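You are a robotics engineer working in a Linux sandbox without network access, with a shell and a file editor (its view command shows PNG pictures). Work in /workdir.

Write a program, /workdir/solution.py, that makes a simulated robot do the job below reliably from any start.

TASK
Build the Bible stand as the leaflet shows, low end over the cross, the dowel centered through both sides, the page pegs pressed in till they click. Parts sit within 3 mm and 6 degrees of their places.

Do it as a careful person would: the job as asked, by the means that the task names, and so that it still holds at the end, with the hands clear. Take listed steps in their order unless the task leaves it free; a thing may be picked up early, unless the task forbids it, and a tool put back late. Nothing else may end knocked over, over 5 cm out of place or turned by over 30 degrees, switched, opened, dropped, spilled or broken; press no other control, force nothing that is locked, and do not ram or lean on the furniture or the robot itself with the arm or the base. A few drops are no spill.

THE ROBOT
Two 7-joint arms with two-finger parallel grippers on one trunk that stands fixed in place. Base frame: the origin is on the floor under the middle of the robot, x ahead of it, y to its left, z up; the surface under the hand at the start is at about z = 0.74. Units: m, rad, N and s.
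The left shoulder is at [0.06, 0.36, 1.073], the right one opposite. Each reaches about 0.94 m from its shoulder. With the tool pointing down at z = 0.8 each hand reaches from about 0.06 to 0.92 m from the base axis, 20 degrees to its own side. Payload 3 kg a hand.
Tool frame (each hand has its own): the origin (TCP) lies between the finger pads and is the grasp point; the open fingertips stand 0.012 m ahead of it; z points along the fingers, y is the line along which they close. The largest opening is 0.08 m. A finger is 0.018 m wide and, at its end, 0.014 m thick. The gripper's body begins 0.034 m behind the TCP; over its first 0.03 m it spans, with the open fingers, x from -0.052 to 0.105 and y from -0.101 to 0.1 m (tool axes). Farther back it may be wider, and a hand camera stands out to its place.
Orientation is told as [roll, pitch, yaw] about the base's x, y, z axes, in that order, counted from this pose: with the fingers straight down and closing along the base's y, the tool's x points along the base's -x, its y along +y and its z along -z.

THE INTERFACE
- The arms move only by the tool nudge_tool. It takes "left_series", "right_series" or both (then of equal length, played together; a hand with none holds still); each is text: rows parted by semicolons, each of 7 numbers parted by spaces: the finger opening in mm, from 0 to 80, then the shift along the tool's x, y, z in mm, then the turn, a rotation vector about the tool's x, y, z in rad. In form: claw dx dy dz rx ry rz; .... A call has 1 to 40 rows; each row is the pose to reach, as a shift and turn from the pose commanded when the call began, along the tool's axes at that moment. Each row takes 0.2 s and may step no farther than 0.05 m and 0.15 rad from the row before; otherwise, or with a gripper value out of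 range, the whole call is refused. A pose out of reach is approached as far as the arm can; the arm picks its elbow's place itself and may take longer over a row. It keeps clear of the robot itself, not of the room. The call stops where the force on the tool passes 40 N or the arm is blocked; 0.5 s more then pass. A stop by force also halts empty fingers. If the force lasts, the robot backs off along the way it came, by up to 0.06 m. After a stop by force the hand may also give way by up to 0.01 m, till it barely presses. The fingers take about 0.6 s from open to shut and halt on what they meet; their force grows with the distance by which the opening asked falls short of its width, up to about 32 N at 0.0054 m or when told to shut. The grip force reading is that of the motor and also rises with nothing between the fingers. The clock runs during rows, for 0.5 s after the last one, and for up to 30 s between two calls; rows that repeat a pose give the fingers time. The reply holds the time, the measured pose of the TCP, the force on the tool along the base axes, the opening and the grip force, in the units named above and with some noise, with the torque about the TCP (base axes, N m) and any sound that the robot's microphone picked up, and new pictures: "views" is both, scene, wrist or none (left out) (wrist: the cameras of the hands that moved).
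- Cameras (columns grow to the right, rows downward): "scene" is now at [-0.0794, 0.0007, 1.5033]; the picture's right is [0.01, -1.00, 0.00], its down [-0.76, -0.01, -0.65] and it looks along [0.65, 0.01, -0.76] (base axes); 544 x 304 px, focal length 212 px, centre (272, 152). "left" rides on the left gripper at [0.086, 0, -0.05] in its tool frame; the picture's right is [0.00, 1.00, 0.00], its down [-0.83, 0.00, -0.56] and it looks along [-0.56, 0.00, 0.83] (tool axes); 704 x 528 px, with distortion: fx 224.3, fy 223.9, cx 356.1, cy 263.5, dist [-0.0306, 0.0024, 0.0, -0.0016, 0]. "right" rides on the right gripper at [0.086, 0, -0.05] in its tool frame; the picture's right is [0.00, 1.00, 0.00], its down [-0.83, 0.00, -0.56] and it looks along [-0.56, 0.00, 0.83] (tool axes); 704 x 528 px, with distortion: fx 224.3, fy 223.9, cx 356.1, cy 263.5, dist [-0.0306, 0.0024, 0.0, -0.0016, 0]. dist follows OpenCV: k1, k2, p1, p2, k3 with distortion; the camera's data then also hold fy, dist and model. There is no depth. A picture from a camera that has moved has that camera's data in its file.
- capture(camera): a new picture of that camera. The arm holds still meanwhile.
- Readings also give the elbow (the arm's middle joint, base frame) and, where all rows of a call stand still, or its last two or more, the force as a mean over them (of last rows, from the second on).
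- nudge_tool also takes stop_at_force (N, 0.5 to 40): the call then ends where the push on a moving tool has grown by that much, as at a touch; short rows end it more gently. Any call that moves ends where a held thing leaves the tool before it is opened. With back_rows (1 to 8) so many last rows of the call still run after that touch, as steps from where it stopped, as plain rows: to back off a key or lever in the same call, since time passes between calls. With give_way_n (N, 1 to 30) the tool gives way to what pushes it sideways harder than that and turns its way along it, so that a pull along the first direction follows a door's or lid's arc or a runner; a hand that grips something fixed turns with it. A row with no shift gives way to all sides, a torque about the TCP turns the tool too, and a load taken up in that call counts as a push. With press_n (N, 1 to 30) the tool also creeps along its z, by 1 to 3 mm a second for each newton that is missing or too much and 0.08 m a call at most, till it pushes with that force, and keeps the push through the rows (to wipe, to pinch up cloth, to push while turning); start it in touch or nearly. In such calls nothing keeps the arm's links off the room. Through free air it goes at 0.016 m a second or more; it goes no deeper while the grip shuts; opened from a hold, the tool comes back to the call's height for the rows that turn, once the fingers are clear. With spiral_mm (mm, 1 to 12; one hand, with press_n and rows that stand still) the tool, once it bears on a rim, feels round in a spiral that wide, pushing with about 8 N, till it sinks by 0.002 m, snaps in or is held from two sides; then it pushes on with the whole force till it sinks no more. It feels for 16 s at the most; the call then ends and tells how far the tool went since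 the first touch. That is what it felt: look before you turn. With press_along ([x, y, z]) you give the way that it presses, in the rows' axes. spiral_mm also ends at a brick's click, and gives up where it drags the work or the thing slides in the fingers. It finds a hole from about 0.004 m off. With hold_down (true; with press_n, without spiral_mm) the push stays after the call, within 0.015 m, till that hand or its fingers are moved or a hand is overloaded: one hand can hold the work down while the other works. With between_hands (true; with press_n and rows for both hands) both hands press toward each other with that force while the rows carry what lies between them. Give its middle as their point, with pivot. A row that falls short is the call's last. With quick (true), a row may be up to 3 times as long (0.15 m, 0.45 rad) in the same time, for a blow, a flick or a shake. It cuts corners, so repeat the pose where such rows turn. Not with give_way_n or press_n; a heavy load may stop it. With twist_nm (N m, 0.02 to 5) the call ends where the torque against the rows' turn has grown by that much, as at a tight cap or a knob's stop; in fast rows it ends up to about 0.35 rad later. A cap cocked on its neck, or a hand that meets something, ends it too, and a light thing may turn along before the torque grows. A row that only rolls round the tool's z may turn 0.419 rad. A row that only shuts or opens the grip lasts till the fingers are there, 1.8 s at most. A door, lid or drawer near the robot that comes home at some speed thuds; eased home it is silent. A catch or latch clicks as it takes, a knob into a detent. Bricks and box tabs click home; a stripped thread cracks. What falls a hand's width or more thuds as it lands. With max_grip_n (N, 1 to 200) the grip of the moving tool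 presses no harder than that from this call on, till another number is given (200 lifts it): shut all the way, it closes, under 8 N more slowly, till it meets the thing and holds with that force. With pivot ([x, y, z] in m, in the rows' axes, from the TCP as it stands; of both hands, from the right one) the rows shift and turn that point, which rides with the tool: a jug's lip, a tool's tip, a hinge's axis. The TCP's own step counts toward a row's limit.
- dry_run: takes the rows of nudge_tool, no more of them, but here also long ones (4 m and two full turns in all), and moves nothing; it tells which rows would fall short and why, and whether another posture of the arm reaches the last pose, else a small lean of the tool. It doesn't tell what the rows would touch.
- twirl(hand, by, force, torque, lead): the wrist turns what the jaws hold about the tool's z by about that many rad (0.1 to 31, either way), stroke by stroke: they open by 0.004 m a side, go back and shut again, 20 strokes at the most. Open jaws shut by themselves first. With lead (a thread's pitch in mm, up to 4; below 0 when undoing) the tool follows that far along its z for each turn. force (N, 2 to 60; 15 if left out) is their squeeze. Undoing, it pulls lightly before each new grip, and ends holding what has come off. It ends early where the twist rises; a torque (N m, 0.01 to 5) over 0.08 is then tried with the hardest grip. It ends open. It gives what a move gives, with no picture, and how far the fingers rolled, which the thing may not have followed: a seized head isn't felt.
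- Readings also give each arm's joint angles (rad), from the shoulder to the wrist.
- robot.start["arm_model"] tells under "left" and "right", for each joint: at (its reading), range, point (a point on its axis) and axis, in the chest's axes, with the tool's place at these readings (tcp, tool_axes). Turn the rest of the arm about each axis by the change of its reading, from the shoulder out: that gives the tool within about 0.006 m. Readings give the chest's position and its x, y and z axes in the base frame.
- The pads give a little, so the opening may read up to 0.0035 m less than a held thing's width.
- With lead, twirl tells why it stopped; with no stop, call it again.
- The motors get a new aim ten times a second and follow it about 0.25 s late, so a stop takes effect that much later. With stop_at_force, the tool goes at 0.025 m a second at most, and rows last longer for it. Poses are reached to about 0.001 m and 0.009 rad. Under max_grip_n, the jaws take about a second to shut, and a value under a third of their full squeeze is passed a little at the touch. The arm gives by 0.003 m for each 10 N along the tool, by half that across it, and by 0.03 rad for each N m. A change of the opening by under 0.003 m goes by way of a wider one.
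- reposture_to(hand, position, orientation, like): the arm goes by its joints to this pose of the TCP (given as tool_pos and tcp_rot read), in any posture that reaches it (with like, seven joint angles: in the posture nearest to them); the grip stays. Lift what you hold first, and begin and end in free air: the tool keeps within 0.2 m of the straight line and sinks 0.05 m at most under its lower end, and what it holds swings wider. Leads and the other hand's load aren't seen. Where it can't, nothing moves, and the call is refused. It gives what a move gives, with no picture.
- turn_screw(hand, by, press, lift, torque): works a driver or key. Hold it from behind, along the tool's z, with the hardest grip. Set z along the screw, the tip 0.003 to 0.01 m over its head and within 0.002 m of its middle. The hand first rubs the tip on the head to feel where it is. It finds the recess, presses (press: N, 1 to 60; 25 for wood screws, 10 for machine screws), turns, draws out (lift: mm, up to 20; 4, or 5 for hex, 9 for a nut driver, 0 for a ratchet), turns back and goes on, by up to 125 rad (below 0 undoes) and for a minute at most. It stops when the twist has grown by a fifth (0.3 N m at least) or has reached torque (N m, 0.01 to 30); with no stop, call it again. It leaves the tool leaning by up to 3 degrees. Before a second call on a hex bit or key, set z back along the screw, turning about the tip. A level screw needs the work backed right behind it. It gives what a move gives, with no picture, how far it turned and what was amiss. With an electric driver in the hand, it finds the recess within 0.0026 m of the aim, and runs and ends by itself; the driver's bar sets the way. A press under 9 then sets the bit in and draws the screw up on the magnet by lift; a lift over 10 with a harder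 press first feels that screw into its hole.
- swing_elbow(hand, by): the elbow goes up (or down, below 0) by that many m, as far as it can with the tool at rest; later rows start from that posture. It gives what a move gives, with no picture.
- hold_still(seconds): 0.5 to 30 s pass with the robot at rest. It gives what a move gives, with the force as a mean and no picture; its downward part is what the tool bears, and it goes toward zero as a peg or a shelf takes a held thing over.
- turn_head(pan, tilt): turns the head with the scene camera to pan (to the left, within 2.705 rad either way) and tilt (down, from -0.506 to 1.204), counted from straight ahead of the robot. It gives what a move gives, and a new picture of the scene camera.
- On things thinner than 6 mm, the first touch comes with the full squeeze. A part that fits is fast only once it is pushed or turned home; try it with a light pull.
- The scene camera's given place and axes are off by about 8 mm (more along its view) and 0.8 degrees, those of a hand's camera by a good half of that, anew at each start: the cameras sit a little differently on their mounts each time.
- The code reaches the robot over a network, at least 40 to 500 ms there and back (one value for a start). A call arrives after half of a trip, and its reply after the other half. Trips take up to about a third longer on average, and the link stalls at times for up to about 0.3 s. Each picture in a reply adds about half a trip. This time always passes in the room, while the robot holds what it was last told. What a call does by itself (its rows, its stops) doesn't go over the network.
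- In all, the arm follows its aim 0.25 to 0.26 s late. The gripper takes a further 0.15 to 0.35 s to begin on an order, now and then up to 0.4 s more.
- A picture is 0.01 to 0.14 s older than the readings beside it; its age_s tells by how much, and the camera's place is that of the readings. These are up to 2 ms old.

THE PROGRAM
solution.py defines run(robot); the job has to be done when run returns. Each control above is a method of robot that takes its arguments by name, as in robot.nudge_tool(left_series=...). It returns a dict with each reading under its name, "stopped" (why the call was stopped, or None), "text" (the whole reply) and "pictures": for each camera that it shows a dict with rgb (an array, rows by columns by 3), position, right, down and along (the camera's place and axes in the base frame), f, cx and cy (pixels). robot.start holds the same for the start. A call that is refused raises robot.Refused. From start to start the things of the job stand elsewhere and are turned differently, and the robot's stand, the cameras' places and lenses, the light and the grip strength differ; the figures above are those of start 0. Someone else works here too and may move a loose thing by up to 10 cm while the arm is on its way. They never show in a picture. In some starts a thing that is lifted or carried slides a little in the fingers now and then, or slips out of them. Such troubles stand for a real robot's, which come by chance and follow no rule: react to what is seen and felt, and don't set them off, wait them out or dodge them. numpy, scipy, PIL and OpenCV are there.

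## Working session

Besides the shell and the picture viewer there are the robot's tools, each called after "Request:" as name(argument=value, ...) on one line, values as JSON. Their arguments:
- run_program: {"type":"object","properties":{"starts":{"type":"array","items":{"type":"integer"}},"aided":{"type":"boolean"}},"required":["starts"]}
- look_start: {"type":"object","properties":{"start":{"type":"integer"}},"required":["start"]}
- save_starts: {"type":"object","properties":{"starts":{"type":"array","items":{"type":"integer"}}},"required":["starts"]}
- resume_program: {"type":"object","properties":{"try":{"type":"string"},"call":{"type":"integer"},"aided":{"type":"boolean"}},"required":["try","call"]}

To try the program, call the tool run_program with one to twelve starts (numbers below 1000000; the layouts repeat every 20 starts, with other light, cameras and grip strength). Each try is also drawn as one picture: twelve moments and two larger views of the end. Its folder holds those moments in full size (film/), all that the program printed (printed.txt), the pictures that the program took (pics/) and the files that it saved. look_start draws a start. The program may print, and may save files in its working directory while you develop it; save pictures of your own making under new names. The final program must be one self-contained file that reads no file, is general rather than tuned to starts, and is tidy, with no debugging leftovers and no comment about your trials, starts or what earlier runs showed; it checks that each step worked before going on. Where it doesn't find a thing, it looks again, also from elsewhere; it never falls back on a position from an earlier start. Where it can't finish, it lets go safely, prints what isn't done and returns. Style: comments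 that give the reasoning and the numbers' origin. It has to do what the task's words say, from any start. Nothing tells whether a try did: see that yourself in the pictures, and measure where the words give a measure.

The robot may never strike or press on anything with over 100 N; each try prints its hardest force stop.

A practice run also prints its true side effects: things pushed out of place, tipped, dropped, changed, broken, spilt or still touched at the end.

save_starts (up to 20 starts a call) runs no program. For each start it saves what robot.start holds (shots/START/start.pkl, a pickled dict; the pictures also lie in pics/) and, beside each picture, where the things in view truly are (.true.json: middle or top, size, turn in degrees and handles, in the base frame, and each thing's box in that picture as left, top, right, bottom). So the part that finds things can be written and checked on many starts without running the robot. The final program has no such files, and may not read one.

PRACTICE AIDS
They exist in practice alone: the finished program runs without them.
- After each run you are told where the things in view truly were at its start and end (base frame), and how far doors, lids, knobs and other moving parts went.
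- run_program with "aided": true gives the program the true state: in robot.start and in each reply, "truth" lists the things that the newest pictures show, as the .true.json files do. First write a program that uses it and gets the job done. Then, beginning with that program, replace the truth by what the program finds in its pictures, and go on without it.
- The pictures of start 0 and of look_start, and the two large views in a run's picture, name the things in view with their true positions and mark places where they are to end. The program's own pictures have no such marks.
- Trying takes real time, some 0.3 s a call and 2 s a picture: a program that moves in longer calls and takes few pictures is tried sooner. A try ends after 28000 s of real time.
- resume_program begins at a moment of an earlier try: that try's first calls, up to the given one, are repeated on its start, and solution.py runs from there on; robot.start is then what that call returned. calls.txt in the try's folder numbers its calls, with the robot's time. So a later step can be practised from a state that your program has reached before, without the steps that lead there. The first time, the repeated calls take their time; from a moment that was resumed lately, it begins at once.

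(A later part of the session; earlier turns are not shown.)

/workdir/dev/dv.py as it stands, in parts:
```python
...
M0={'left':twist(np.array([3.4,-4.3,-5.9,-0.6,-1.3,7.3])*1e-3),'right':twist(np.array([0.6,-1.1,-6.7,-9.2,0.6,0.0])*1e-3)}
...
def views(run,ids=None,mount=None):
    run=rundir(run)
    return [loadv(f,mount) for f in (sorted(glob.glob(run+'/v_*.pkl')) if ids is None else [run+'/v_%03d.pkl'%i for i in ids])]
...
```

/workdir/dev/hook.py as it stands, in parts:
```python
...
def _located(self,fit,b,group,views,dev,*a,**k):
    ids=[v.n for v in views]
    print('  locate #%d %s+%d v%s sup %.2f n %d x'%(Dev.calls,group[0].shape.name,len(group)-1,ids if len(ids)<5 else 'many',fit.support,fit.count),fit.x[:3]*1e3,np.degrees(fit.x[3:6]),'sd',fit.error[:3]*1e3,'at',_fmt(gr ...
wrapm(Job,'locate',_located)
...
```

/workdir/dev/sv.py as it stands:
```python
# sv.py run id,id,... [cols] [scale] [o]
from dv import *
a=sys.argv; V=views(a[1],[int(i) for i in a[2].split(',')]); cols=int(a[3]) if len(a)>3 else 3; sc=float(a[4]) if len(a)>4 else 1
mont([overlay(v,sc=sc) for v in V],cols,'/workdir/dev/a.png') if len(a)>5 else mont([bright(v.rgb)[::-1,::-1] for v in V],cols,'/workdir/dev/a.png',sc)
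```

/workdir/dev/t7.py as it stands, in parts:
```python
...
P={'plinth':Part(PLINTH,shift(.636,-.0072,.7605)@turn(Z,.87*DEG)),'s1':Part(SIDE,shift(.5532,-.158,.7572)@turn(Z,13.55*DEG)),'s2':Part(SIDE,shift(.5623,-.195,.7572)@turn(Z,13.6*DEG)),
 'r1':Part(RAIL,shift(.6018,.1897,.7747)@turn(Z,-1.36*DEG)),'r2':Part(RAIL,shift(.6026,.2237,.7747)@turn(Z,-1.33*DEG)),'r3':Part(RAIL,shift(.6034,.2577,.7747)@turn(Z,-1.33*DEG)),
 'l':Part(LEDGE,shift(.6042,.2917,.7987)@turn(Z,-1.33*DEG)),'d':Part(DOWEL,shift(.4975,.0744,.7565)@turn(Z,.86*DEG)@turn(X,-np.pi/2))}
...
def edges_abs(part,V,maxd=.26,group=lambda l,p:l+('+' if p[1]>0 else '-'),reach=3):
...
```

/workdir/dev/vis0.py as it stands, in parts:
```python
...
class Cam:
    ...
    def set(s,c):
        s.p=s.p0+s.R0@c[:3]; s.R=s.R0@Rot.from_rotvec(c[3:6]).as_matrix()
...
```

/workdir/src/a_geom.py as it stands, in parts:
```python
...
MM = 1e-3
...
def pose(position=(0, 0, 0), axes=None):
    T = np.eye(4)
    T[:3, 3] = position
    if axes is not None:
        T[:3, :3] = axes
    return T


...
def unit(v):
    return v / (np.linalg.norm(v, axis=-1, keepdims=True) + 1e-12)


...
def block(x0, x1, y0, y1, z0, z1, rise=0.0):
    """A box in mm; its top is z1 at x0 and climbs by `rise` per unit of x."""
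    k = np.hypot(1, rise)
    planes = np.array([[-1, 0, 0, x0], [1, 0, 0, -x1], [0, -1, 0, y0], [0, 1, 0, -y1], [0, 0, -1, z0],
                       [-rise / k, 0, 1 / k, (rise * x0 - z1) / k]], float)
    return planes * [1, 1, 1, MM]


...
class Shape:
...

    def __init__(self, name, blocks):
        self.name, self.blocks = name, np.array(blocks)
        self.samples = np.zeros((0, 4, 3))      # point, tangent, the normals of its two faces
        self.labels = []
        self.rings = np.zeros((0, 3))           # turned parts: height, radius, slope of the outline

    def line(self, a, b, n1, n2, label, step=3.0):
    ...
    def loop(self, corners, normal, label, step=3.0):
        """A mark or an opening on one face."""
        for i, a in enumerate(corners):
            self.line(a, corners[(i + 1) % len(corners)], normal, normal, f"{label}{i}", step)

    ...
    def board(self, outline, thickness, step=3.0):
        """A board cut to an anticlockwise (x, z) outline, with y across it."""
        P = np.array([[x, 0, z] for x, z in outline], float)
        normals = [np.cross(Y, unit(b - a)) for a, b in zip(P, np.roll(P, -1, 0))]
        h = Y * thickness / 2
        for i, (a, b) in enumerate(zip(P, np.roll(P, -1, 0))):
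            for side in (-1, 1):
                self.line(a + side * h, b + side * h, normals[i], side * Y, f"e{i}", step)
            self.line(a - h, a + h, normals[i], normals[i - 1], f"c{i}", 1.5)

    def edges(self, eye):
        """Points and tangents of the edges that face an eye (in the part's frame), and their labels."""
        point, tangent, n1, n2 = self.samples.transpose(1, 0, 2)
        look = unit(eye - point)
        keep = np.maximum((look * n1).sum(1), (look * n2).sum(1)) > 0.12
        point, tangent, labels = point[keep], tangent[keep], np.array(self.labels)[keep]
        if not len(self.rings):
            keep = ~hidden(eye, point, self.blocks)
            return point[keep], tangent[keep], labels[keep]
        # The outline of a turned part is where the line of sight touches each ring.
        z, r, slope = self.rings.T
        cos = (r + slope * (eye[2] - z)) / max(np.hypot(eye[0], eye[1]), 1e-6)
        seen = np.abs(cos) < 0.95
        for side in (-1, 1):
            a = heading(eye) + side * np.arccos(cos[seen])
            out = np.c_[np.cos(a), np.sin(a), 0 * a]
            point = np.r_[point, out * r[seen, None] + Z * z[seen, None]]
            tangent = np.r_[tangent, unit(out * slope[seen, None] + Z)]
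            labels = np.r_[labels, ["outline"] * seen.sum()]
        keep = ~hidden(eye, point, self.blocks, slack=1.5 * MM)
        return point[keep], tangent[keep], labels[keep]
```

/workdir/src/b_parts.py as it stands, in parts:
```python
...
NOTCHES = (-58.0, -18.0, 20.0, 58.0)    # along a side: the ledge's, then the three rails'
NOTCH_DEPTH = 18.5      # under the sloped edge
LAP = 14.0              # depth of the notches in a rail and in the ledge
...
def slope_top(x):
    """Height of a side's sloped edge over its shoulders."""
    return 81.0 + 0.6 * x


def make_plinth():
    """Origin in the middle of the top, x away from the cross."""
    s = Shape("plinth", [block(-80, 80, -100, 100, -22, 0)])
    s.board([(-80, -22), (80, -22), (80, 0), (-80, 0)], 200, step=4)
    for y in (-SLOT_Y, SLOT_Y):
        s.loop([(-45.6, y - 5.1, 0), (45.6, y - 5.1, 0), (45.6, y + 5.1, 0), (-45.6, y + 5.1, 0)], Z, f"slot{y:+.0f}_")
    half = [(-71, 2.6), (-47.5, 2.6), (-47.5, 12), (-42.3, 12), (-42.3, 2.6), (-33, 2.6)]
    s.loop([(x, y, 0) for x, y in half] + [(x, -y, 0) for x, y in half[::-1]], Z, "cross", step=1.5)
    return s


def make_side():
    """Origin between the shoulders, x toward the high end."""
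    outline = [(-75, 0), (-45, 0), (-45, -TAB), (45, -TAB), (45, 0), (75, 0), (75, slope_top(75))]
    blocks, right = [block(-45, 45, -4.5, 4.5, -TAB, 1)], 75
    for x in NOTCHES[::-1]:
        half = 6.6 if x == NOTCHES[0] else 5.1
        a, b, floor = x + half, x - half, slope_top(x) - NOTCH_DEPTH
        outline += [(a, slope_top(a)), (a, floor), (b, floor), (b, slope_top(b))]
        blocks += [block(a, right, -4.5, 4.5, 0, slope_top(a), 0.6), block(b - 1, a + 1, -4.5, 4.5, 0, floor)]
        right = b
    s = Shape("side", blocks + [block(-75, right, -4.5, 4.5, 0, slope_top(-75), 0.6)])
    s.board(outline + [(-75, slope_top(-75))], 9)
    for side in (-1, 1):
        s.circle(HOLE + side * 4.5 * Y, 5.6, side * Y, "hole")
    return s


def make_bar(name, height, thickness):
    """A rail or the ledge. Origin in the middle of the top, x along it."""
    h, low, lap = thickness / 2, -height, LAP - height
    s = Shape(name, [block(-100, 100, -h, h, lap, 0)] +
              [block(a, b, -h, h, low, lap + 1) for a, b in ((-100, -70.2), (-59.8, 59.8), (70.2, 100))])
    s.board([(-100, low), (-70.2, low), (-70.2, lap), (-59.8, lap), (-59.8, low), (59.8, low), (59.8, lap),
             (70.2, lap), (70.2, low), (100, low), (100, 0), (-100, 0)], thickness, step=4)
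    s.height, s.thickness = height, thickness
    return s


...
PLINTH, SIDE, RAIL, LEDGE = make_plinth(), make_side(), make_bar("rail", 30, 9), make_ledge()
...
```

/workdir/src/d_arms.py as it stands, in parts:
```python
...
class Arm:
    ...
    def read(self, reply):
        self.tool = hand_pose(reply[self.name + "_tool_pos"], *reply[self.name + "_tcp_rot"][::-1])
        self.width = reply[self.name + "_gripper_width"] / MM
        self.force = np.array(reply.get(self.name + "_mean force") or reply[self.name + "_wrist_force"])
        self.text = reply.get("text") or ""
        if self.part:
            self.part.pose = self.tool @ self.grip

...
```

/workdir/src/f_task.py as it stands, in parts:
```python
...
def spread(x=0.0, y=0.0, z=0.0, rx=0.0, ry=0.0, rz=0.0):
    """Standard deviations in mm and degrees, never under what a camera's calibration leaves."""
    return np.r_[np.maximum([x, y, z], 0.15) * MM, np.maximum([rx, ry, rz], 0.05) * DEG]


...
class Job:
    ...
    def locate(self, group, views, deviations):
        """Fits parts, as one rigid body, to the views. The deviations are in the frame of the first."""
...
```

```bash
cd /workdir && python3 - <<'E'
import re
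s=open('src/a_geom.py').read()
s=s.replace('''    def __init__(self, name, blocks):
        self.name, self.blocks = name, np.array(blocks)
''','''    def __init__(self, name, blocks, rounding=0.0):
        self.name, self.blocks, self.rounding = name, np.array(blocks), rounding * MM
''')
s=s.replace('''        keep = np.maximum((look * n1).sum(1), (look * n2).sum(1)) > 0.12
        point, tangent, labels = point[keep], tangent[keep], np.array(self.labels)[keep]
''','''        facing = np.array([(look * n1).sum(1), (look * n2).sum(1)])
        # A rounded edge shows in its middle if both faces are seen, else where the line of sight touches it.
        middle, square = unit(n1 + n2), (n1 * n2).sum(1, keepdims=True)
        touch = unit(np.cross(tangent, look))
        touch *= np.sign((touch * middle).sum(1, keepdims=True))
        out = np.where(facing.min(0)[:, None] > 0.05, middle, touch)
        convex = (np.cross(n1, n2) * tangent).sum(1, keepdims=True) > 0.1
        point = point + convex * self.rounding * (out - (n1 + n2) / (1 + square))
        keep = facing.max(0) > 0.12
        point, tangent, labels = point[keep], tangent[keep], np.array(self.labels)[keep]
''')
s=s.replace('''            for side in (-1, 1):
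                self.line(a + side * h, b + side * h, normals[i], side * Y, f"e{i}", step)
            self.line(a - h, a + h, normals[i], normals[i - 1], f"c{i}", 1.5)
''','''            self.line(a + h, b + h, normals[i], Y, f"e{i}", step)
            self.line(b - h, a - h, normals[i], -Y, f"e{i}", step)
            self.line(a - h, a + h, normals[i], normals[i - 1], f"c{i}", 1.5)
''')
open('src/a_geom.py','w').write(s)
E
cd dev && python3 - <<'E'
from dv import *
for sh in (PLINTH,RAIL):
    p,t,n1,n2=sh.samples.transpose(1,0,2); c=(np.cross(n1,n2)*t).sum(1)
    seen=set()
    for l,cc,pp,a in zip(sh.labels,c,p,n1):
        k=(l,round(cc))
        if k not in seen: seen.add(k); print(l,round(cc),pp*1e3,a)
E
```

```text
e0 1 [-78.5 100.  -22. ] [ 0.  0. -1.]
c0 1 [-80.  -98.5 -22. ] [ 0.  0. -1.]
e1 1 [ 80.  100.  -20.5] [1. 0. 0.]
c1 1 [ 80.  -98.5 -22. ] [1. 0. 0.]
e2 1 [ 78.5 100.    0. ] [ 0. -0.  1.]
c2 1 [ 80.  -98.5   0. ] [ 0. -0.  1.]
e3 1 [-80.  100.   -1.5] [-1.  0.  0.]
c3 1 [-80.  -98.5   0. ] [-1.  0.  0.]
slot-65_0 0 [-44.1 -70.1   0. ] [0. 0. 1.]
slot-65_1 0 [ 45.6 -68.6   0. ] [0. 0. 1.]
slot-65_2 0 [ 44.1 -59.9   0. ] [0. 0. 1.]
slot-65_3 0 [-45.6 -61.4   0. ] [0. 0. 1.]
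slot+65_0 0 [-44.1  59.9   0. ] [0. 0. 1.]
slot+65_1 0 [45.6 61.4  0. ] [0. 0. 1.]
slot+65_2 0 [44.1 70.1  0. ] [0. 0. 1.]
slot+65_3 0 [-45.6  68.6   0. ] [0. 0. 1.]
cross0 0 [-69.5   2.6   0. ] [0. 0. 1.]
cross1 0 [-47.5   4.1   0. ] [0. 0. 1.]
cross2 0 [-46.  12.   0.] [0. 0. 1.]
cross3 0 [-42.3  10.5   0. ] [0. 0. 1.]
cross4 0 [-40.8   2.6   0. ] [0. 0. 1.]
cross5 0 [-33.    1.1   0. ] [0. 0. 1.]
cross6 0 [-34.5  -2.6   0. ] [0. 0. 1.]
cross7 0 [-42.3  -4.1   0. ] [0. 0. 1.]
cross8 0 [-43.8 -12.    0. ] [0. 0. 1.]
cross9 0 [-47.5 -10.5   0. ] [0. 0. 1.]
cross10 0 [-49.   -2.6   0. ] [0. 0. 1.]
cross11 0 [-71.   -1.1   0. ] [0. 0. 1.]
e0 1 [-98.5   4.5 -30. ] [ 0.  0. -1.]
c0 1 [-100.   -3.  -30.] [ 0.  0. -1.]
e1 1 [-70.2   4.5 -28.5] [1. 0. 0.]
c1 1 [-70.2  -3.  -30. ] [1. 0. 0.]
e2 1 [-68.7   4.5 -16. ] [ 0.  0. -1.]
c2 -1 [-70.2  -3.  -16. ] [ 0.  0. -1.]
e3 1 [-59.8   4.5 -17.5] [-1.  0.  0.]
c3 -1 [-59.8  -3.  -16. ] [-1.  0.  0.]
e4 1 [-58.3   4.5 -30. ] [ 0.  0. -1.]
c4 1 [-59.8  -3.  -30. ] [ 0.  0. -1.]
e5 1 [ 59.8   4.5 -28.5] [1. 0. 0.]
c5 1 [ 59.8  -3.  -30. ] [1. 0. 0.]
e6 1 [ 61.3   4.5 -16. ] [ 0.  0. -1.]
c6 -1 [ 59.8  -3.  -16. ] [ 0.  0. -1.]
e7 1 [ 70.2   4.5 -17.5] [-1.  0.  0.]
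c7 -1 [ 70.2  -3.  -16. ] [-1.  0.  0.]
e8 1 [ 71.7   4.5 -30. ] [ 0.  0. -1.]
c8 1 [ 70.2  -3.  -30. ] [ 0.  0. -1.]
e9 1 [100.    4.5 -28.5] [1. 0. 0.]
c9 1 [100.  -3. -30.] [1. 0. 0.]
e10 1 [98.5  4.5  0. ] [ 0. -0.  1.]
c10 1 [100.  -3.   0.] [ 0. -0.  1.]
e11 1 [-100.     4.5   -1.5] [-1.  0.  0.]
c11 1 [-100.   -3.    0.] [-1.  0.  0.]
```

```bash
cd /workdir && python3 - <<'E'
s=open('src/b_parts.py').read()
s=s.replace("return 81.0 + 0.6 * x","return 80.6 + 0.6 * x")
s=s.replace("NOTCH_DEPTH = 18.5 ","NOTCH_DEPTH = 18.4 ")
s=s.replace('''[block(-80, 80, -100, 100, -22, 0)])
    s.board([(-80, -22), (80, -22), (80, 0), (-80, 0)], 200, step=4)''','''[block(-80, 80, -100, 100, -21.2, 0)], 1.2)
    s.board([(-80, -21.2), (80, -21.2), (80, 0), (-80, 0)], 200, step=4)''')
s=s.replace("y - 5.1, 0), (45.6, y - 5.1, 0), (45.6, y + 5.1, 0), (-45.6, y + 5.1, 0)","y - 5, 0), (45.6, y - 5, 0), (45.6, y + 5, 0), (-45.6, y + 5, 0)")
s=s.replace("[(-71, 2.6), (-47.5, 2.6), (-47.5, 12), (-42.3, 12), (-42.3, 2.6), (-33, 2.6)]","[(-70.8, 2.6), (-47.5, 2.6), (-47.5, 11.7), (-42.3, 11.7), (-42.3, 2.6), (-33.5, 2.6)]")
s=s.replace("s.loop([(x, y, 0) for x, y in half] + [(x, -y, 0) for x, y in half[::-1]]","s.loop([(x, y, 0.5) for x, y in half] + [(x, -y, 0.5) for x, y in half[::-1]]")
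s=s.replace("half = 6.6 if x == NOTCHES[0] else 5.1","half = 6.5 if x == NOTCHES[0] else 5.0")
s=s.replace("slope_top(-75), 0.6)])\n","slope_top(-75), 0.6)], 0.8)\n")
s=s.replace("(70.2, 100))])","(70.2, 100))], 0.8)")
open('src/b_parts.py','w').write(s)
E
cat > dev/t10.py <<'E'
from t7 import *
C9=views(9,range(1,7),M0)
V=A+B+C[:6]+C9
class J(Job):
    def __init__(s,parts): s.parts=parts
job=J(list(P.values()))
P['plinth'].pose[2,3]=.7612; P['s1'].pose[2,3]=P['s2'].pose[2,3]=.7581
for k,p in P.items():
    VV=A+B+C[:4]+C9[:4]
    f=job.locate([p],VV,spread(1.5,1.5,1.5,.3,.3,.7)); f=job.locate([p],VV,spread(1.5,1.5,1.5,.3,.3,.7))
    print(k,'sup %.2f'%f.support,f.count,p.pose[:3,3]*1e3,np.degrees(Rotation.from_matrix(p.pose[:3,:3]).as_euler('xyz')))
pickle.dump({k:p.pose for k,p in P.items()},open('dev/P0.pkl','wb'))
for k in ('plinth','s1','r1','l'):
    print(k); edges_abs(P[k],A+B+C[:4]+C9[:4]+([C[4],C[5],C9[4],C9[5]] if k in('s1','plinth') else []),maxd=.3)
E
PYTHONPATH=dev python3 dev/t10.py
```

```text
Traceback (most recent call last):
  File "/workdir/dev/t10.py", line 1, in <module>
    from t7 import *
  File "/workdir/dev/t7.py", line 1, in <module>
    from dv import *
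  File "/workdir/dev/dv.py", line 3, in <module>
    from vis0 import save,mont,rectify
  File "/workdir/dev/vis0.py", line 1, in <module>
    import numpy as np, cv2, json, glob
ModuleNotFoundError: No module named 'cv2'
```

```bash
cd /workdir && echo $PYTHONPATH; python3 dev/t10.py
```

```text
plinth sup 0.74 21325 [635.88  -7.23 760.99] [0.14 0.08 0.73]
s1 sup 0.66 11387 [ 553.15 -157.73  758.09] [ 0.24 -0.03 13.57]
s2 sup 0.70 7470 [ 562.19 -194.9   758.2 ] [ 0.01  0.02 13.44]
r1 sup 0.70 6961 [601.95 189.58 774.78] [ 0.19  0.05 -1.42]
r2 sup 0.77 5031 [602.72 223.43 774.82] [ 1.62 -0.03 -1.38]
r3 sup 0.75 4407 [603.46 257.41 774.94] [ 0.77 -0.02 -1.38]
l sup 0.62 4947 [604.38 291.53 798.81] [ 0.05  0.07 -1.41]
d sup 0.68 5080 [497.71  74.54 756.42] [-89.99  -0.     0.86]
plinth
  c2+          n= 694 w=0.76 model [79.7  46.28 -0.49] off [ 0.23 -0.   -0.14] sd [0.09 1.41 0.1 ]
  c2-          n= 839 w=0.77 model [ 79.67 -48.31  -0.45] off [-0.22 -0.    0.23] sd [0.08 1.41 0.08]
  c3+          n=1709 w=0.58 model [-79.75  47.78  -0.54] off [ 0.05 -0.   -0.35] sd [0.03 1.41 0.07]
  c3-          n=1713 w=0.63 model [-79.75 -47.37  -0.54] off [ 0.14 -0.    0.5 ] sd [0.03 1.41 0.06]
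  cross0+      n= 441 w=0.91 model [-59.05   2.6    0.5 ] off [0.   0.08 0.38] sd [1.41 0.05 0.11]
  cross1+      n= 168 w=0.90 model [-47.5    7.15   0.5 ] off [-0.08 -0.    0.4 ] sd [0.1  1.41 0.2 ]
  cross10-     n= 437 w=0.94 model [-59.06  -2.6    0.5 ] off [0.   0.06 0.17] sd [1.41 0.05 0.09]
  cross11+     n=  27 w=0.95 model [-70.8   1.1   0.5] off [ 0.09 -0.    0.19] sd [0.21 1.41 0.41]
  cross11-     n=  54 w=0.94 model [-70.8   -0.55   0.5 ] off [ 0.08 -0.    0.3 ] sd [0.15 1.41 0.3 ]
  cross2+      n=  86 w=0.87 model [-44.91  11.7    0.5 ] off [-0.   -0.    0.48] sd [1.41 0.12 0.28]
  cross3+      n= 167 w=0.90 model [-42.3    7.13   0.5 ] off [-0.1   0.    0.55] sd [0.1  1.41 0.2 ]
  cross4+      n= 168 w=0.90 model [-37.9   2.6   0.5] off [-0.    0.11  0.43] sd [1.41 0.09 0.19]
  cross5+      n=  28 w=0.88 model [-33.5   1.1   0.5] off [-0.05  0.    0.53] sd [0.26 1.41 0.5 ]
  cross5-      n=  56 w=0.85 model [-33.5   -0.55   0.5 ] off [-0.05  0.    0.53] sd [0.19 1.41 0.4 ]
  cross6-      n= 168 w=0.92 model [-37.9  -2.6   0.5] off [0.   0.1  0.09] sd [1.41 0.08 0.11]
  cross7-      n= 168 w=0.90 model [-42.3   -7.15   0.5 ] off [-0.09  0.    0.49] sd [0.1  1.41 0.2 ]
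  cross8-      n=  83 w=0.92 model [-44.89 -11.7    0.5 ] off [0.   0.13 0.2 ] sd [1.41 0.12 0.26]
  cross9-      n= 167 w=0.92 model [-47.5   -7.13   0.5 ] off [-0.1  -0.    0.48] sd [0.1  1.41 0.19]
  e2+          n= 664 w=0.64 model [-8.01 99.84 -0.71] off [ 0.    0.03 -0.56] sd [1.41 0.06 0.13]
  e2-          n= 764 w=0.61 model [ -8.8  -99.83  -0.72] off [ 0.    0.33 -0.01] sd [1.41 0.05 0.1 ]
  e3+          n=  32 w=0.66 model [-79.64  99.62  -8.32] off [ 0.28 -0.57  0.  ] sd [0.26 0.3  1.41]
  e3-          n=  36 w=0.56 model [-79.68 -99.59  -8.33] off [ 0.82  0.03 -0.  ] sd [0.26 0.24 1.41]
  slot+65_0+   n= 636 w=0.67 model [-3.52 60.    0.  ] off [-0.    0.02  0.44] sd [1.41 0.06 0.11]
  slot+65_1+   n=  45 w=0.81 model [45.6  64.77  0.  ] off [-0.24 -0.   -0.2 ] sd [0.3  1.41 0.49]
  slot+65_2+   n= 601 w=0.72 model [-3.96 70.    0.  ] off [-0.   -0.23  0.01] sd [1.41 0.06 0.14]
  slot+65_3+   n=  74 w=0.76 model [-45.6   64.91   0.  ] off [-0.21  0.    0.16] sd [0.15 1.41 0.3 ]
  slot-65_0-   n= 677 w=0.80 model [ -2.04 -70.     0.  ] off [-0.    0.    0.28] sd [1.41 0.05 0.08]
  slot-65_1-   n=  56 w=0.76 model [ 45.6  -64.94   0.  ] off [-0.1  -0.   -0.19] sd [0.26 1.41 0.4 ]
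  slot-65_2-   n= 694 w=0.81 model [ -1.76 -60.     0.  ] off [ 0.   -0.06  0.31] sd [1.41 0.05 0.1 ]
  slot-65_3-   n=  72 w=0.67 model [-45.6 -65.    0. ] off [-0.19  0.    0.51] sd [0.16 1.41 0.28]
s1
  c0+          n=   9 w=0.52 model [-74.94   1.8    0.49] off [-0.18  0.    0.56] sd [0.49 1.41 1.23]
  c0-          n=   9 w=0.53 model [-74.94  -1.8    0.49] off [-0.17  0.    0.62] sd [0.49 1.41 1.23]
  c10+         n=  51 w=0.51 model [ 52.75   1.8  111.41] off [-0.91  0.    0.15] sd [0.18 1.41 0.21]
  c10-         n=  51 w=0.52 model [ 52.75  -1.8  111.41] off [-0.98  0.    0.17] sd [0.19 1.41 0.18]
  c11+         n=  61 w=0.48 model [25.08  1.82 95.48] off [ 0.62 -0.    0.28] sd [0.14 1.41 0.24]
  c11-         n=  56 w=0.46 model [25.09 -1.76 95.5 ] off [ 0.79  0.   -0.16] sd [0.18 1.41 0.26]
  c12+         n=  40 w=0.63 model [25.    1.83 74.2 ] off [-0.02 -0.    0.01] sd [0.19 1.41 0.31]
  c12-         n=  38 w=0.64 model [25.  -1.8 74.2] off [ 0.26 -0.   -0.04] sd [0.19 1.41 0.32]
  c13+         n=  20 w=0.54 model [15.    1.98 74.2 ] off [ 0.48 -0.   -0.68] sd [0.28 1.41 0.76]
  c13-         n=  15 w=0.63 model [15.  -1.8 74.2] off [ 0.31  0.   -0.32] sd [0.3  1.41 0.83]
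  c14+         n=  42 w=0.76 model [14.78  1.8  88.53] off [-0.71 -0.    0.21] sd [0.15 1.41 0.17]
  c14-         n=  42 w=0.79 model [14.78 -1.8  88.53] off [-0.76 -0.    0.25] sd [0.14 1.41 0.17]
  c15+         n=  63 w=0.52 model [-12.92   1.8   72.65] off [0.34 0.   0.24] sd [0.12 1.41 0.19]
  c15-         n=  63 w=0.57 model [-12.92  -1.8   72.65] off [0.28 0.   0.16] sd [0.12 1.41 0.2 ]
  c16+         n=  31 w=0.58 model [-13.     1.84  51.4 ] off [-0.25  0.   -0.21] sd [0.2  1.41 0.53]
  c16-         n=  21 w=0.70 model [-13.    -1.69  51.4 ] off [-0.4  -0.   -0.04] sd [0.33 1.41 0.71]
  c17+         n=  36 w=0.46 model [-23.    2.   51.4] off [-0.55 -0.   -1.25] sd [0.24 1.41 0.56]
  c17-         n=  30 w=0.52 model [-23.   -1.8  51.4] off [ 0.9  -0.    0.68] sd [0.28 1.41 0.45]
  c18+         n=  33 w=0.70 model [-23.22   1.8   65.82] off [-0.71 -0.    0.4 ] sd [0.24 1.41 0.22]
  c18-         n=  30 w=0.80 model [-23.24  -1.8   65.83] off [-0.73 -0.    0.4 ] sd [0.23 1.41 0.18]
  c19+         n=  59 w=0.48 model [-51.4    1.82  49.6 ] off [0.27 0.   0.24] sd [0.17 1.41 0.27]
  c19-         n=  54 w=0.48 model [-51.41  -1.76  49.59] off [-0.03 -0.   -0.17] sd [0.17 1.41 0.28]
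  c20+         n=  21 w=0.66 model [-51.5    1.91  27.4 ] off [ 0.05 -0.    0.45] sd [0.22 1.41 0.41]
  c20-         n=  18 w=0.46 model [-51.5  -1.8  27.4] off [ 0.21 -0.    0.36] sd [0.45 1.41 0.69]
  c21+         n=  33 w=0.50 model [-64.5   1.8  27.4] off [0.59 0.   0.27] sd [0.27 1.41 0.47]
  c21-         n=  26 w=0.73 model [-64.5   -1.75  27.4 ] off [ 0.7 -0.   0.5] sd [0.31 1.41 0.43]
  c22+         n=  18 w=0.89 model [-64.58   1.8   40.78] off [-0.77 -0.    0.91] sd [0.28 1.41 0.41]
  c22-         n=  18 w=0.89 model [-64.58  -1.8   40.78] off [-0.76 -0.    0.95] sd [0.27 1.41 0.41]
  c23+         n=  49 w=0.62 model [-74.9    1.82  35.48] off [0.07 0.   0.49] sd [0.1  1.41 0.15]
  c23-         n=  48 w=0.67 model [-74.9   -1.8   35.48] off [0.02 0.   0.46] sd [0.09 1.41 0.12]
  c6+          n=  42 w=0.71 model [ 74.73   1.8  124.66] off [-0.03  0.    0.67] sd [0.19 1.41 0.22]
  c6-          n=  43 w=0.73 model [ 74.66  -1.77 124.71] off [0.11 0.   0.53] sd [0.18 1.41 0.18]
  c7+          n=  63 w=0.58 model [ 63.1    1.8  118.33] off [ 0.26 -0.   -0.11] sd [0.17 1.41 0.17]
  c7-          n=  59 w=0.65 model [ 63.1   -1.78 118.33] off [ 0.46 -0.   -0.05] sd [0.16 1.41 0.18]
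  c8+          n=  42 w=0.67 model [63.    1.91 97.  ] off [-0.06  0.    0.52] sd [0.16 1.41 0.26]
  c8-          n=  35 w=0.70 model [63.   -1.77 97.  ] off [ 0.08 -0.    0.48] sd [0.2  1.41 0.29]
  c9+          n=  15 w=0.41 model [53.    1.96 97.  ] off [-0.01  0.    0.62] sd [0.25 1.41 0.92]
  c9-          n=  11 w=0.64 model [53.   -1.69 97.  ] off [ 0.04 -0.    0.16] sd [0.25 1.41 0.98]
  e0+          n= 145 w=0.89 model [-59.18   4.38   0.43] off [-0.    0.05 -0.23] sd [1.41 0.13 0.19]
  e0-          n=  10 w=0.96 model [-60.    -4.45   0.53] off [-0.   -0.08 -0.03] sd [1.41 0.53 1.34]
  e1+          n=  64 w=0.36 model [-44.81   4.15  -6.75] off [ 0.05 -0.09  0.  ] sd [0.25 0.31 1.41]
  e10+         n= 216 w=0.80 model [ 38.95   4.3  103.6 ] off [-0.04  0.17  0.07] sd [1.21 0.07 0.73]
  e10-         n= 195 w=0.77 model [ 39.14  -4.31 103.64] off [-0.04 -0.01  0.06] sd [1.21 0.08 0.73]
  e11+         n= 123 w=0.73 model [25.27  4.24 85.4 ] off [-0.33 -0.01  0.  ] sd [0.09 0.14 1.41]
  e11-         n=  87 w=0.80 model [25.2  -4.14 85.75] off [-0.19 -0.17 -0.  ] sd [0.14 0.22 1.41]
  e12+         n=  57 w=0.62 model [20.    4.27 73.95] off [-0.   -0.11  0.48] sd [1.41 0.18 0.21]
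  e12-         n=  31 w=0.70 model [20.9  -4.27 73.9 ] off [ 0.   -0.03  0.61] sd [1.41 0.22 0.26]
  e13+         n=  82 w=0.53 model [14.9   4.03 81.9 ] off [ 0.31  0.08 -0.  ] sd [0.11 0.21 1.41]
  e13-         n=  15 w=0.70 model [14.67 -4.32 81.9 ] off [ 0.24  0.12 -0.  ] sd [0.25 0.3  1.41]
  e14+         n= 229 w=0.79 model [ 1.17  4.31 80.91] off [ 0.03 -0.02 -0.05] sd [1.21 0.06 0.73]
  e14-         n= 222 w=0.81 model [ 1.14 -4.32 80.84] off [-0.03 -0.11  0.05] sd [1.21 0.06 0.73]
  e15+         n= 127 w=0.75 model [-12.77   4.15  62.41] off [-0.2  -0.17  0.  ] sd [0.07 0.12 1.41]
  e15-         n=  67 w=0.68 model [-12.75  -4.14  63.47] off [-0.14 -0.21 -0.  ] sd [0.12 0.16 1.41]
  e16+         n=  52 w=0.66 model [-18.2    4.27  51.15] off [-0.   -0.05  0.54] sd [1.41 0.19 0.23]
  e16-         n=  37 w=0.60 model [-18.09  -4.28  51.09] off [ 0.   -0.29  0.4 ] sd [1.41 0.23 0.24]
  e17+         n=  91 w=0.64 model [-23.15   4.12  58.9 ] off [ 0.19  0.14 -0.  ] sd [0.09 0.17 1.41]
  e17-         n=  25 w=0.61 model [-23.24  -4.21  59.1 ] off [0.19 0.09 0.  ] sd [0.21 0.23 1.41]
  e18+         n= 214 w=0.80 model [-37.17   4.31  57.9 ] off [ 0.03 -0.01 -0.05] sd [1.21 0.06 0.73]
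  e18-         n= 197 w=0.78 model [-36.76  -4.35  58.06] off [-0.01 -0.17  0.02] sd [1.21 0.07 0.73]
  e19+         n= 118 w=0.68 model [-51.18   4.25  38.6 ] off [-0.31 -0.17  0.  ] sd [0.11 0.12 1.41]
  e19-         n=  55 w=0.71 model [-51.09  -4.25  38.73] off [-0.23 -0.28  0.  ] sd [0.2  0.1  1.41]
  e2+          n= 482 w=0.37 model [ -0.02   4.38 -13.06] off [-0.   -2.02 -3.72] sd [1.41 0.14 0.25]
  e20+         n=  52 w=0.77 model [-57.74   4.28  27.13] off [ 0.   -0.05  0.46] sd [1.41 0.2  0.29]
  e20-         n=  36 w=0.57 model [-58.74  -4.35  27.02] off [ 0.   -0.22  0.2 ] sd [1.41 0.24 0.33]
  e21+         n=  64 w=0.78 model [-64.69   4.18  34.74] off [ 0.31 -0.02 -0.  ] sd [0.16 0.18 1.41]
  e21-         n=  44 w=0.90 model [-64.69  -4.2   34.98] off [0.06 0.07 0.  ] sd [0.19 0.22 1.41]
  e22+         n=  69 w=0.75 model [-69.51   4.32  38.48] off [ 0.02 -0.05 -0.04] sd [1.21 0.1  0.73]
  e22-         n=  65 w=0.62 model [-69.49  -4.3   38.46] off [-0.09  0.07  0.15] sd [1.21 0.1  0.74]
  e23+         n= 180 w=0.75 model [-74.67   4.25  17.98] off [-0.05 -0.08  0.  ] sd [0.12 0.09 1.41]
  e23-         n=  62 w=0.64 model [-74.48  -4.38  19.04] off [-0.04 -0.   -0.  ] sd [0.29 0.09 1.41]
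  e3+          n=  60 w=0.27 model [44.8   4.21 -6.75] off [ 0.25 -0.54  0.  ] sd [0.26 0.42 1.41]
  e4+          n= 150 w=0.76 model [60.    4.38  0.43] off [-0.   -0.14 -0.47] sd [1.41 0.16 0.26]
  e5+          n= 659 w=0.84 model [74.8   4.15 63.22] off [ 0.09 -0.04 -0.  ] sd [0.04 0.06 1.41]
  e5-          n=  66 w=0.83 model [74.86 -4.09 78.7 ] off [-0.01 -0.24  0.  ] sd [0.2  0.31 1.41]
  e6+          n= 101 w=0.83 model [ 69.     4.3  121.63] off [-0.07  0.16  0.11] sd [1.21 0.1  0.73]
  e6-          n=  93 w=0.74 model [ 69.09  -4.31 121.61] off [ 0.04 -0.03 -0.06] sd [1.21 0.11 0.74]
  e7+          n= 122 w=0.75 model [ 63.28   4.26 108.23] off [-0.25  0.04 -0.  ] sd [0.1  0.13 1.41]
  e7-          n=  94 w=0.83 model [ 63.27  -4.24 108.55] off [-0.22  0.26 -0.  ] sd [0.13 0.16 1.41]
  e8+          n=  51 w=0.58 model [58.    4.28 96.75] off [-0.   -0.02  0.5 ] sd [1.41 0.17 0.21]
  e8-          n=  20 w=0.54 model [59.05 -4.24 96.71] off [0.   0.27 0.83] sd [1.41 0.24 0.31]
  e9+          n=  78 w=0.55 model [ 52.83   4.14 104.82] off [ 0.22  0.27 -0.  ] sd [0.13 0.2  1.41]
  e9-          n=  11 w=0.73 model [ 52.8   -4.07 104.14] off [ 0.01 -0.14 -0.  ] sd [0.31 0.42 1.41]
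  hole+        n= 361 w=0.69 model [35.93  4.5  33.35] off [0.14 0.   0.09] sd [0.08 0.1  0.14]
r1
  c0+          n=  12 w=0.49 model [-99.97   1.8  -29.43] off [ 0.24 -0.    0.09] sd [0.43 1.41 1.35]
  c0-          n=  12 w=0.72 model [-99.97  -1.8  -29.43] off [ 0.16  0.   -0.  ] sd [0.41 1.41 1.34]
  c10+         n=  18 w=0.85 model [99.82  1.8  -0.38] off [-0.19 -0.    0.23] sd [0.32 1.41 0.39]
  c10-         n=  20 w=0.89 model [99.83 -1.86 -0.38] off [-0.07 -0.    0.  ] sd [0.3  1.41 0.35]
  c11+         n=  33 w=0.78 model [-99.92   1.8   -0.53] off [-0.18 -0.   -0.45] sd [0.2  1.41 0.49]
  c11-         n=  34 w=0.77 model [-99.92  -1.84  -0.52] off [ 0.01 -0.   -0.02] sd [0.2  1.41 0.47]
  c8+          n=  13 w=0.59 model [ 70.33   1.89 -29.58] off [ 0.33 -0.   -0.03] sd [0.44 1.41 0.58]
  c8-          n=  13 w=0.81 model [ 70.33  -1.89 -29.58] off [ 0.54 -0.   -0.06] sd [0.39 1.41 0.49]
  e0-          n=  91 w=0.81 model [-84.36  -4.33 -29.65] off [-0.    0.13 -0.35] sd [1.41 0.24 0.28]
  e1+          n=   8 w=0.62 model [-70.33   4.1  -24.83] off [ 0.3  -0.61 -0.  ] sd [0.4  0.47 1.41]
  e1-          n=  50 w=0.88 model [-70.27  -3.93 -23.15] off [ 0.26 -0.05 -0.  ] sd [0.1  0.37 1.41]
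  e10+         n= 603 w=0.84 model [-7.46  4.29 -0.3 ] off [-0.    0.09  0.11] sd [1.41 0.06 0.07]
  e10-         n= 632 w=0.65 model [-5.69 -4.29 -0.28] off [ 0.01 -0.24 -0.01] sd [1.41 0.06 0.06]
  e11+         n=  20 w=0.87 model [-99.96   3.95 -17.31] off [ 0.23  0.27 -0.  ] sd [0.33 1.11 1.41]
  e11-         n=  88 w=0.84 model [-99.91  -4.02 -15.7 ] off [-0.08  0.29  0.  ] sd [0.09 0.3  1.41]
  e2-          n=  36 w=0.92 model [-65.    -4.32 -15.67] off [-0.   -0.06 -0.18] sd [1.41 0.34 0.37]
  e3-          n=  51 w=0.86 model [-59.69  -3.97 -22.89] off [-0.05  0.31  0.  ] sd [0.09 0.39 1.41]
  e4-          n= 304 w=0.36 model [ -6.08  -4.32 -29.67] off [ 0.   -0.19 -0.  ] sd [1.41 0.21 0.24]
  e5-          n=  23 w=0.94 model [ 59.62  -4.15 -22.44] off [ 0.08 -0.05  0.  ] sd [0.34 0.43 1.41]
  e6-          n=  19 w=0.78 model [ 64.81  -4.32 -15.66] off [-0.    0.13 -0.26] sd [1.41 0.48 0.52]
  e7+          n=   8 w=0.71 model [ 70.35   4.13 -24.83] off [ 0.38  0.64 -0.  ] sd [0.46 0.38 1.41]
  e7-          n=  19 w=0.86 model [ 70.43  -4.27 -22.71] off [-0.26  0.12  0.  ] sd [0.38 0.48 1.41]
  e8-          n=  35 w=0.78 model [ 85.1   -4.29 -29.73] off [-0.    0.06 -0.19] sd [1.41 0.49 0.55]
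  e9-          n=  37 w=0.95 model [ 99.8   -4.19 -14.22] off [-0.06  0.02  0.  ] sd [0.33 0.36 1.41]
l
  c11+         n=  20 w=0.67 model [-99.9    2.57  -0.49] off [0.18 0.   0.06] sd [0.28 1.41 0.79]
  c11-         n=  20 w=0.60 model [-99.9   -2.57  -0.49] off [-0.21 -0.   -0.8 ] sd [0.29 1.41 0.85]
  e10+         n= 141 w=0.88 model [-28.96   5.85  -0.39] off [-0.    0.17 -0.12] sd [1.41 0.13 0.18]
  e10-         n= 159 w=0.64 model [-24.16  -5.79  -0.26] off [0.   0.21 0.46] sd [1.41 0.15 0.19]
  e11+         n=  15 w=0.91 model [-99.71   5.8  -19.55] off [-0.38 -0.16  0.  ] sd [0.36 0.58 1.41]
  e11-         n=  23 w=0.82 model [-99.85  -5.55 -11.22] off [-0.07 -0.07 -0.  ] sd [0.28 0.43 1.41]
  hole+40+     n=  10 w=0.80 model [40.15  2.1   0.  ] off [-0.41 -0.87 -0.27] sd [0.62 0.6  1.35]
  hole+40-     n=  14 w=0.95 model [39.56 -2.32  0.  ] off [ 0.15 -0.28 -0.31] sd [0.55 0.53 0.82]
  hole-40+     n=  40 w=0.63 model [-39.85   2.1    0.  ] off [-0.54 -0.52 -0.34] sd [0.29 0.37 0.5 ]
  hole-40-     n=  40 w=0.89 model [-40.15  -2.1    0.  ] off [-0.15 -0.17 -0.6 ] sd [0.26 0.32 0.43]
```

```bash
cd /workdir && grep -n "==\|locate\|fingers" runs/007_start0/printed.txt | cut -c1-150 | tail -32; python3 dev/sv.py 7 1,2,3,4 2 1.2
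```

```text
6:  locate #32 rail+0 vmany sup 0.72 n 2229 x [-0.5  -0.45 -0.22] [ 0.6   0.03 -0.38] sd [0.09 0.06 0.07] at [601.49 189.56 774.78] [ 0.6   0.03 -1.38
7:  locate #32 rail+0 vmany sup 0.80 n 1728 x [-0.49 -0.4  -0.35] [ 0.58  0.02 -0.31] sd [0.1  0.06 0.07] at [602.5  223.61 774.65] [ 0.58  0.02 -1.31
8:  locate #32 rail+0 vmany sup 0.78 n 1569 x [ 0.19 -0.43 -0.29] [ 0.42  0.03 -0.3 ] sd [0.1  0.07 0.08] at [603.18 257.57 774.71] [ 0.42  0.03 -1.3 
9:  locate #32 ledge+0 vmany sup 0.65 n 2114 x [ 0.14 -0.41 -0.24] [ 0.13  0.1  -0.36] sd [0.08 0.06 0.07] at [604.13 291.59 798.76] [ 0.13  0.1  -1.3
10:  locate #32 dowel+0 vmany sup 0.67 n 1771 x [0.41 0.92 0.4 ] [-0.03  0.14 -0.  ] sd [0.05 0.12 0.14] at [497.41  74.4  756.08] [-90.03  -0.     0.
11:  locate #32 peg+0 vmany sup 0.76 n 614 x [-0.58  0.51 -0.15] [ 0.04 -0.04 -0.  ] sd [0.1  0.11 0.19] at [436.42   0.51 749.85] [ 0.04 -0.04 -0.  ]
12:  locate #32 peg+0 vmany sup 0.78 n 573 x [ 0.24  0.1  -0.37] [ 0.12 -0.08 -0.  ] sd [0.1  0.14 0.2 ] at [442.24 129.1  749.63] [ 0.12 -0.08 -0.  ]
13:== side 65
14:  locate #34 side+0 v[15] sup 0.73 n 232 x [-0.74 -0.6  -0.39] [-0.25 -0.1  -0.22] sd [0.36 0.47 0.21] at [ 552.57 -159.09  757.36] [-0.46 -0.16 13
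15:  locate #36 side+0 v[15, 16] sup 0.69 n 449 x [ 1.34  0.41 -0.07] [0.26 0.05 0.25] sd [0.14 0.27 0.1 ] at [ 553.78 -158.38  757.29] [-0.21 -0.11 1
19:    fingers #42 0 w 8.7 F [-0.17 -0.03 -0.23]
20:  locate #46 plinth+0 v[17] sup 0.66 n 294 x [-1.45 -0.05 -0.5 ] [ 0.02 -0.01  0.34] sd [0.23 0.1  0.11] at [633.89  -7.38 760.7 ] [ 0.02 -0.01  1.
21:  locate #46 side+0 v[17] sup 0.71 n 138 x [-0.48 -0.01  0.2 ] [0.02 0.16 0.06] sd [0.1  0.13 0.11] at [634.42  57.43 824.71] [-0.08  0.21  1.09]
22:  locate #48 plinth+0 v[18] sup 0.85 n 318 x [ 2.6  -0.79 -0.39] [ 0.01  0.08 -0.35] sd [0.08 0.09 0.07] at [636.5   -8.11 760.31] [0.03 0.07 0.85]
23:  locate #48 side+0 v[18] sup 0.69 n 141 x [ 0.08 -0.07 -0.2 ] [0.07 0.01 0.03] sd [0.09 0.05 0.1 ] at [633.03  58.07 779.35] [-0.11 -0.24  1.07]
30:    fingers #52 24 w 23.7 F [-0.26  0.11  0.43]
31:== side -65
32:  locate #55 side+0 v[19] sup 0.69 n 226 x [ 0.08 -1.47 -0.1 ] [-0.95  0.1  -0.51] sd [0.3  0.51 0.22] at [ 562.5  -196.1   757.64] [-0.8   0.05 13
33:  locate #57 side+0 v[19, 20] sup 0.62 n 445 x [ 0.18  0.08 -0.09] [ 0.15 -0.02  0.07] sd [0.16 0.29 0.1 ] at [ 562.65 -195.98  757.55] [-0.65  0.0
37:    fingers #69 0 w 9.0 F [-0.02  0.3   0.01]
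38:  locate #73 plinth+1 v[21] sup 0.65 n 444 x [-0.12  1.13 -0.05] [-0.01  0.03 -0.06] sd [0.07 0.07 0.07] at [636.37  -6.98 760.25] [0.02 0.09 0.79]
39:  locate #73 side+0 v[21] sup 0.68 n 138 x [ 0.21  0.05 -0.6 ] [ 0.06 -0.03  0.01] sd [0.09 0.13 0.09] at [640.27 -71.49 822.72] [ 0.31 -0.28  0.85
40:  locate #75 plinth+1 v[22] sup 0.67 n 426 x [0.04 0.23 0.53] [0.02 0.05 0.02] sd [0.07 0.06 0.05] at [636.41  -6.76 760.79] [0.03 0.14 0.81]
41:  locate #75 side+0 v[22] sup 0.63 n 138 x [0.25 0.   0.16] [ 0.01 -0.06 -0.02] sd [0.09 0.05 0.09] at [636.1  -72.59 778.68] [-0.12  0.3   0.79]
47:    fingers #84 24 w 23.7 F [ 0.05  0.   -0.12]
48:== rail -18.0
49:  locate #88 rail+0 v[23] sup 0.97 n 120 x [ 0.17 -0.24 -0.  ] [-0.15 -0.03  0.02] sd [0.19 0.08 0.28] at [601.65 189.31 774.78] [ 0.45  0.   -1.36
50:  locate #90 rail+0 v[23, 24] sup 0.87 n 240 x [-0.26  0.17 -0.02] [ 0.18 -0.02  0.02] sd [0.1  0.05 0.14] at [601.4  189.49 774.75] [ 0.63 -0.02 -
54:    fingers #96 0 w 8.2 F [ 0.05 -0.01 -0.1 ]
57:    print('== rail',x); job.mount_bar(bar,x,5)
70:    raise Trouble(f"the {part.shape.name} slipped out of the fingers")
71:<run_path>.Trouble: the rail slipped out of the fingers
```

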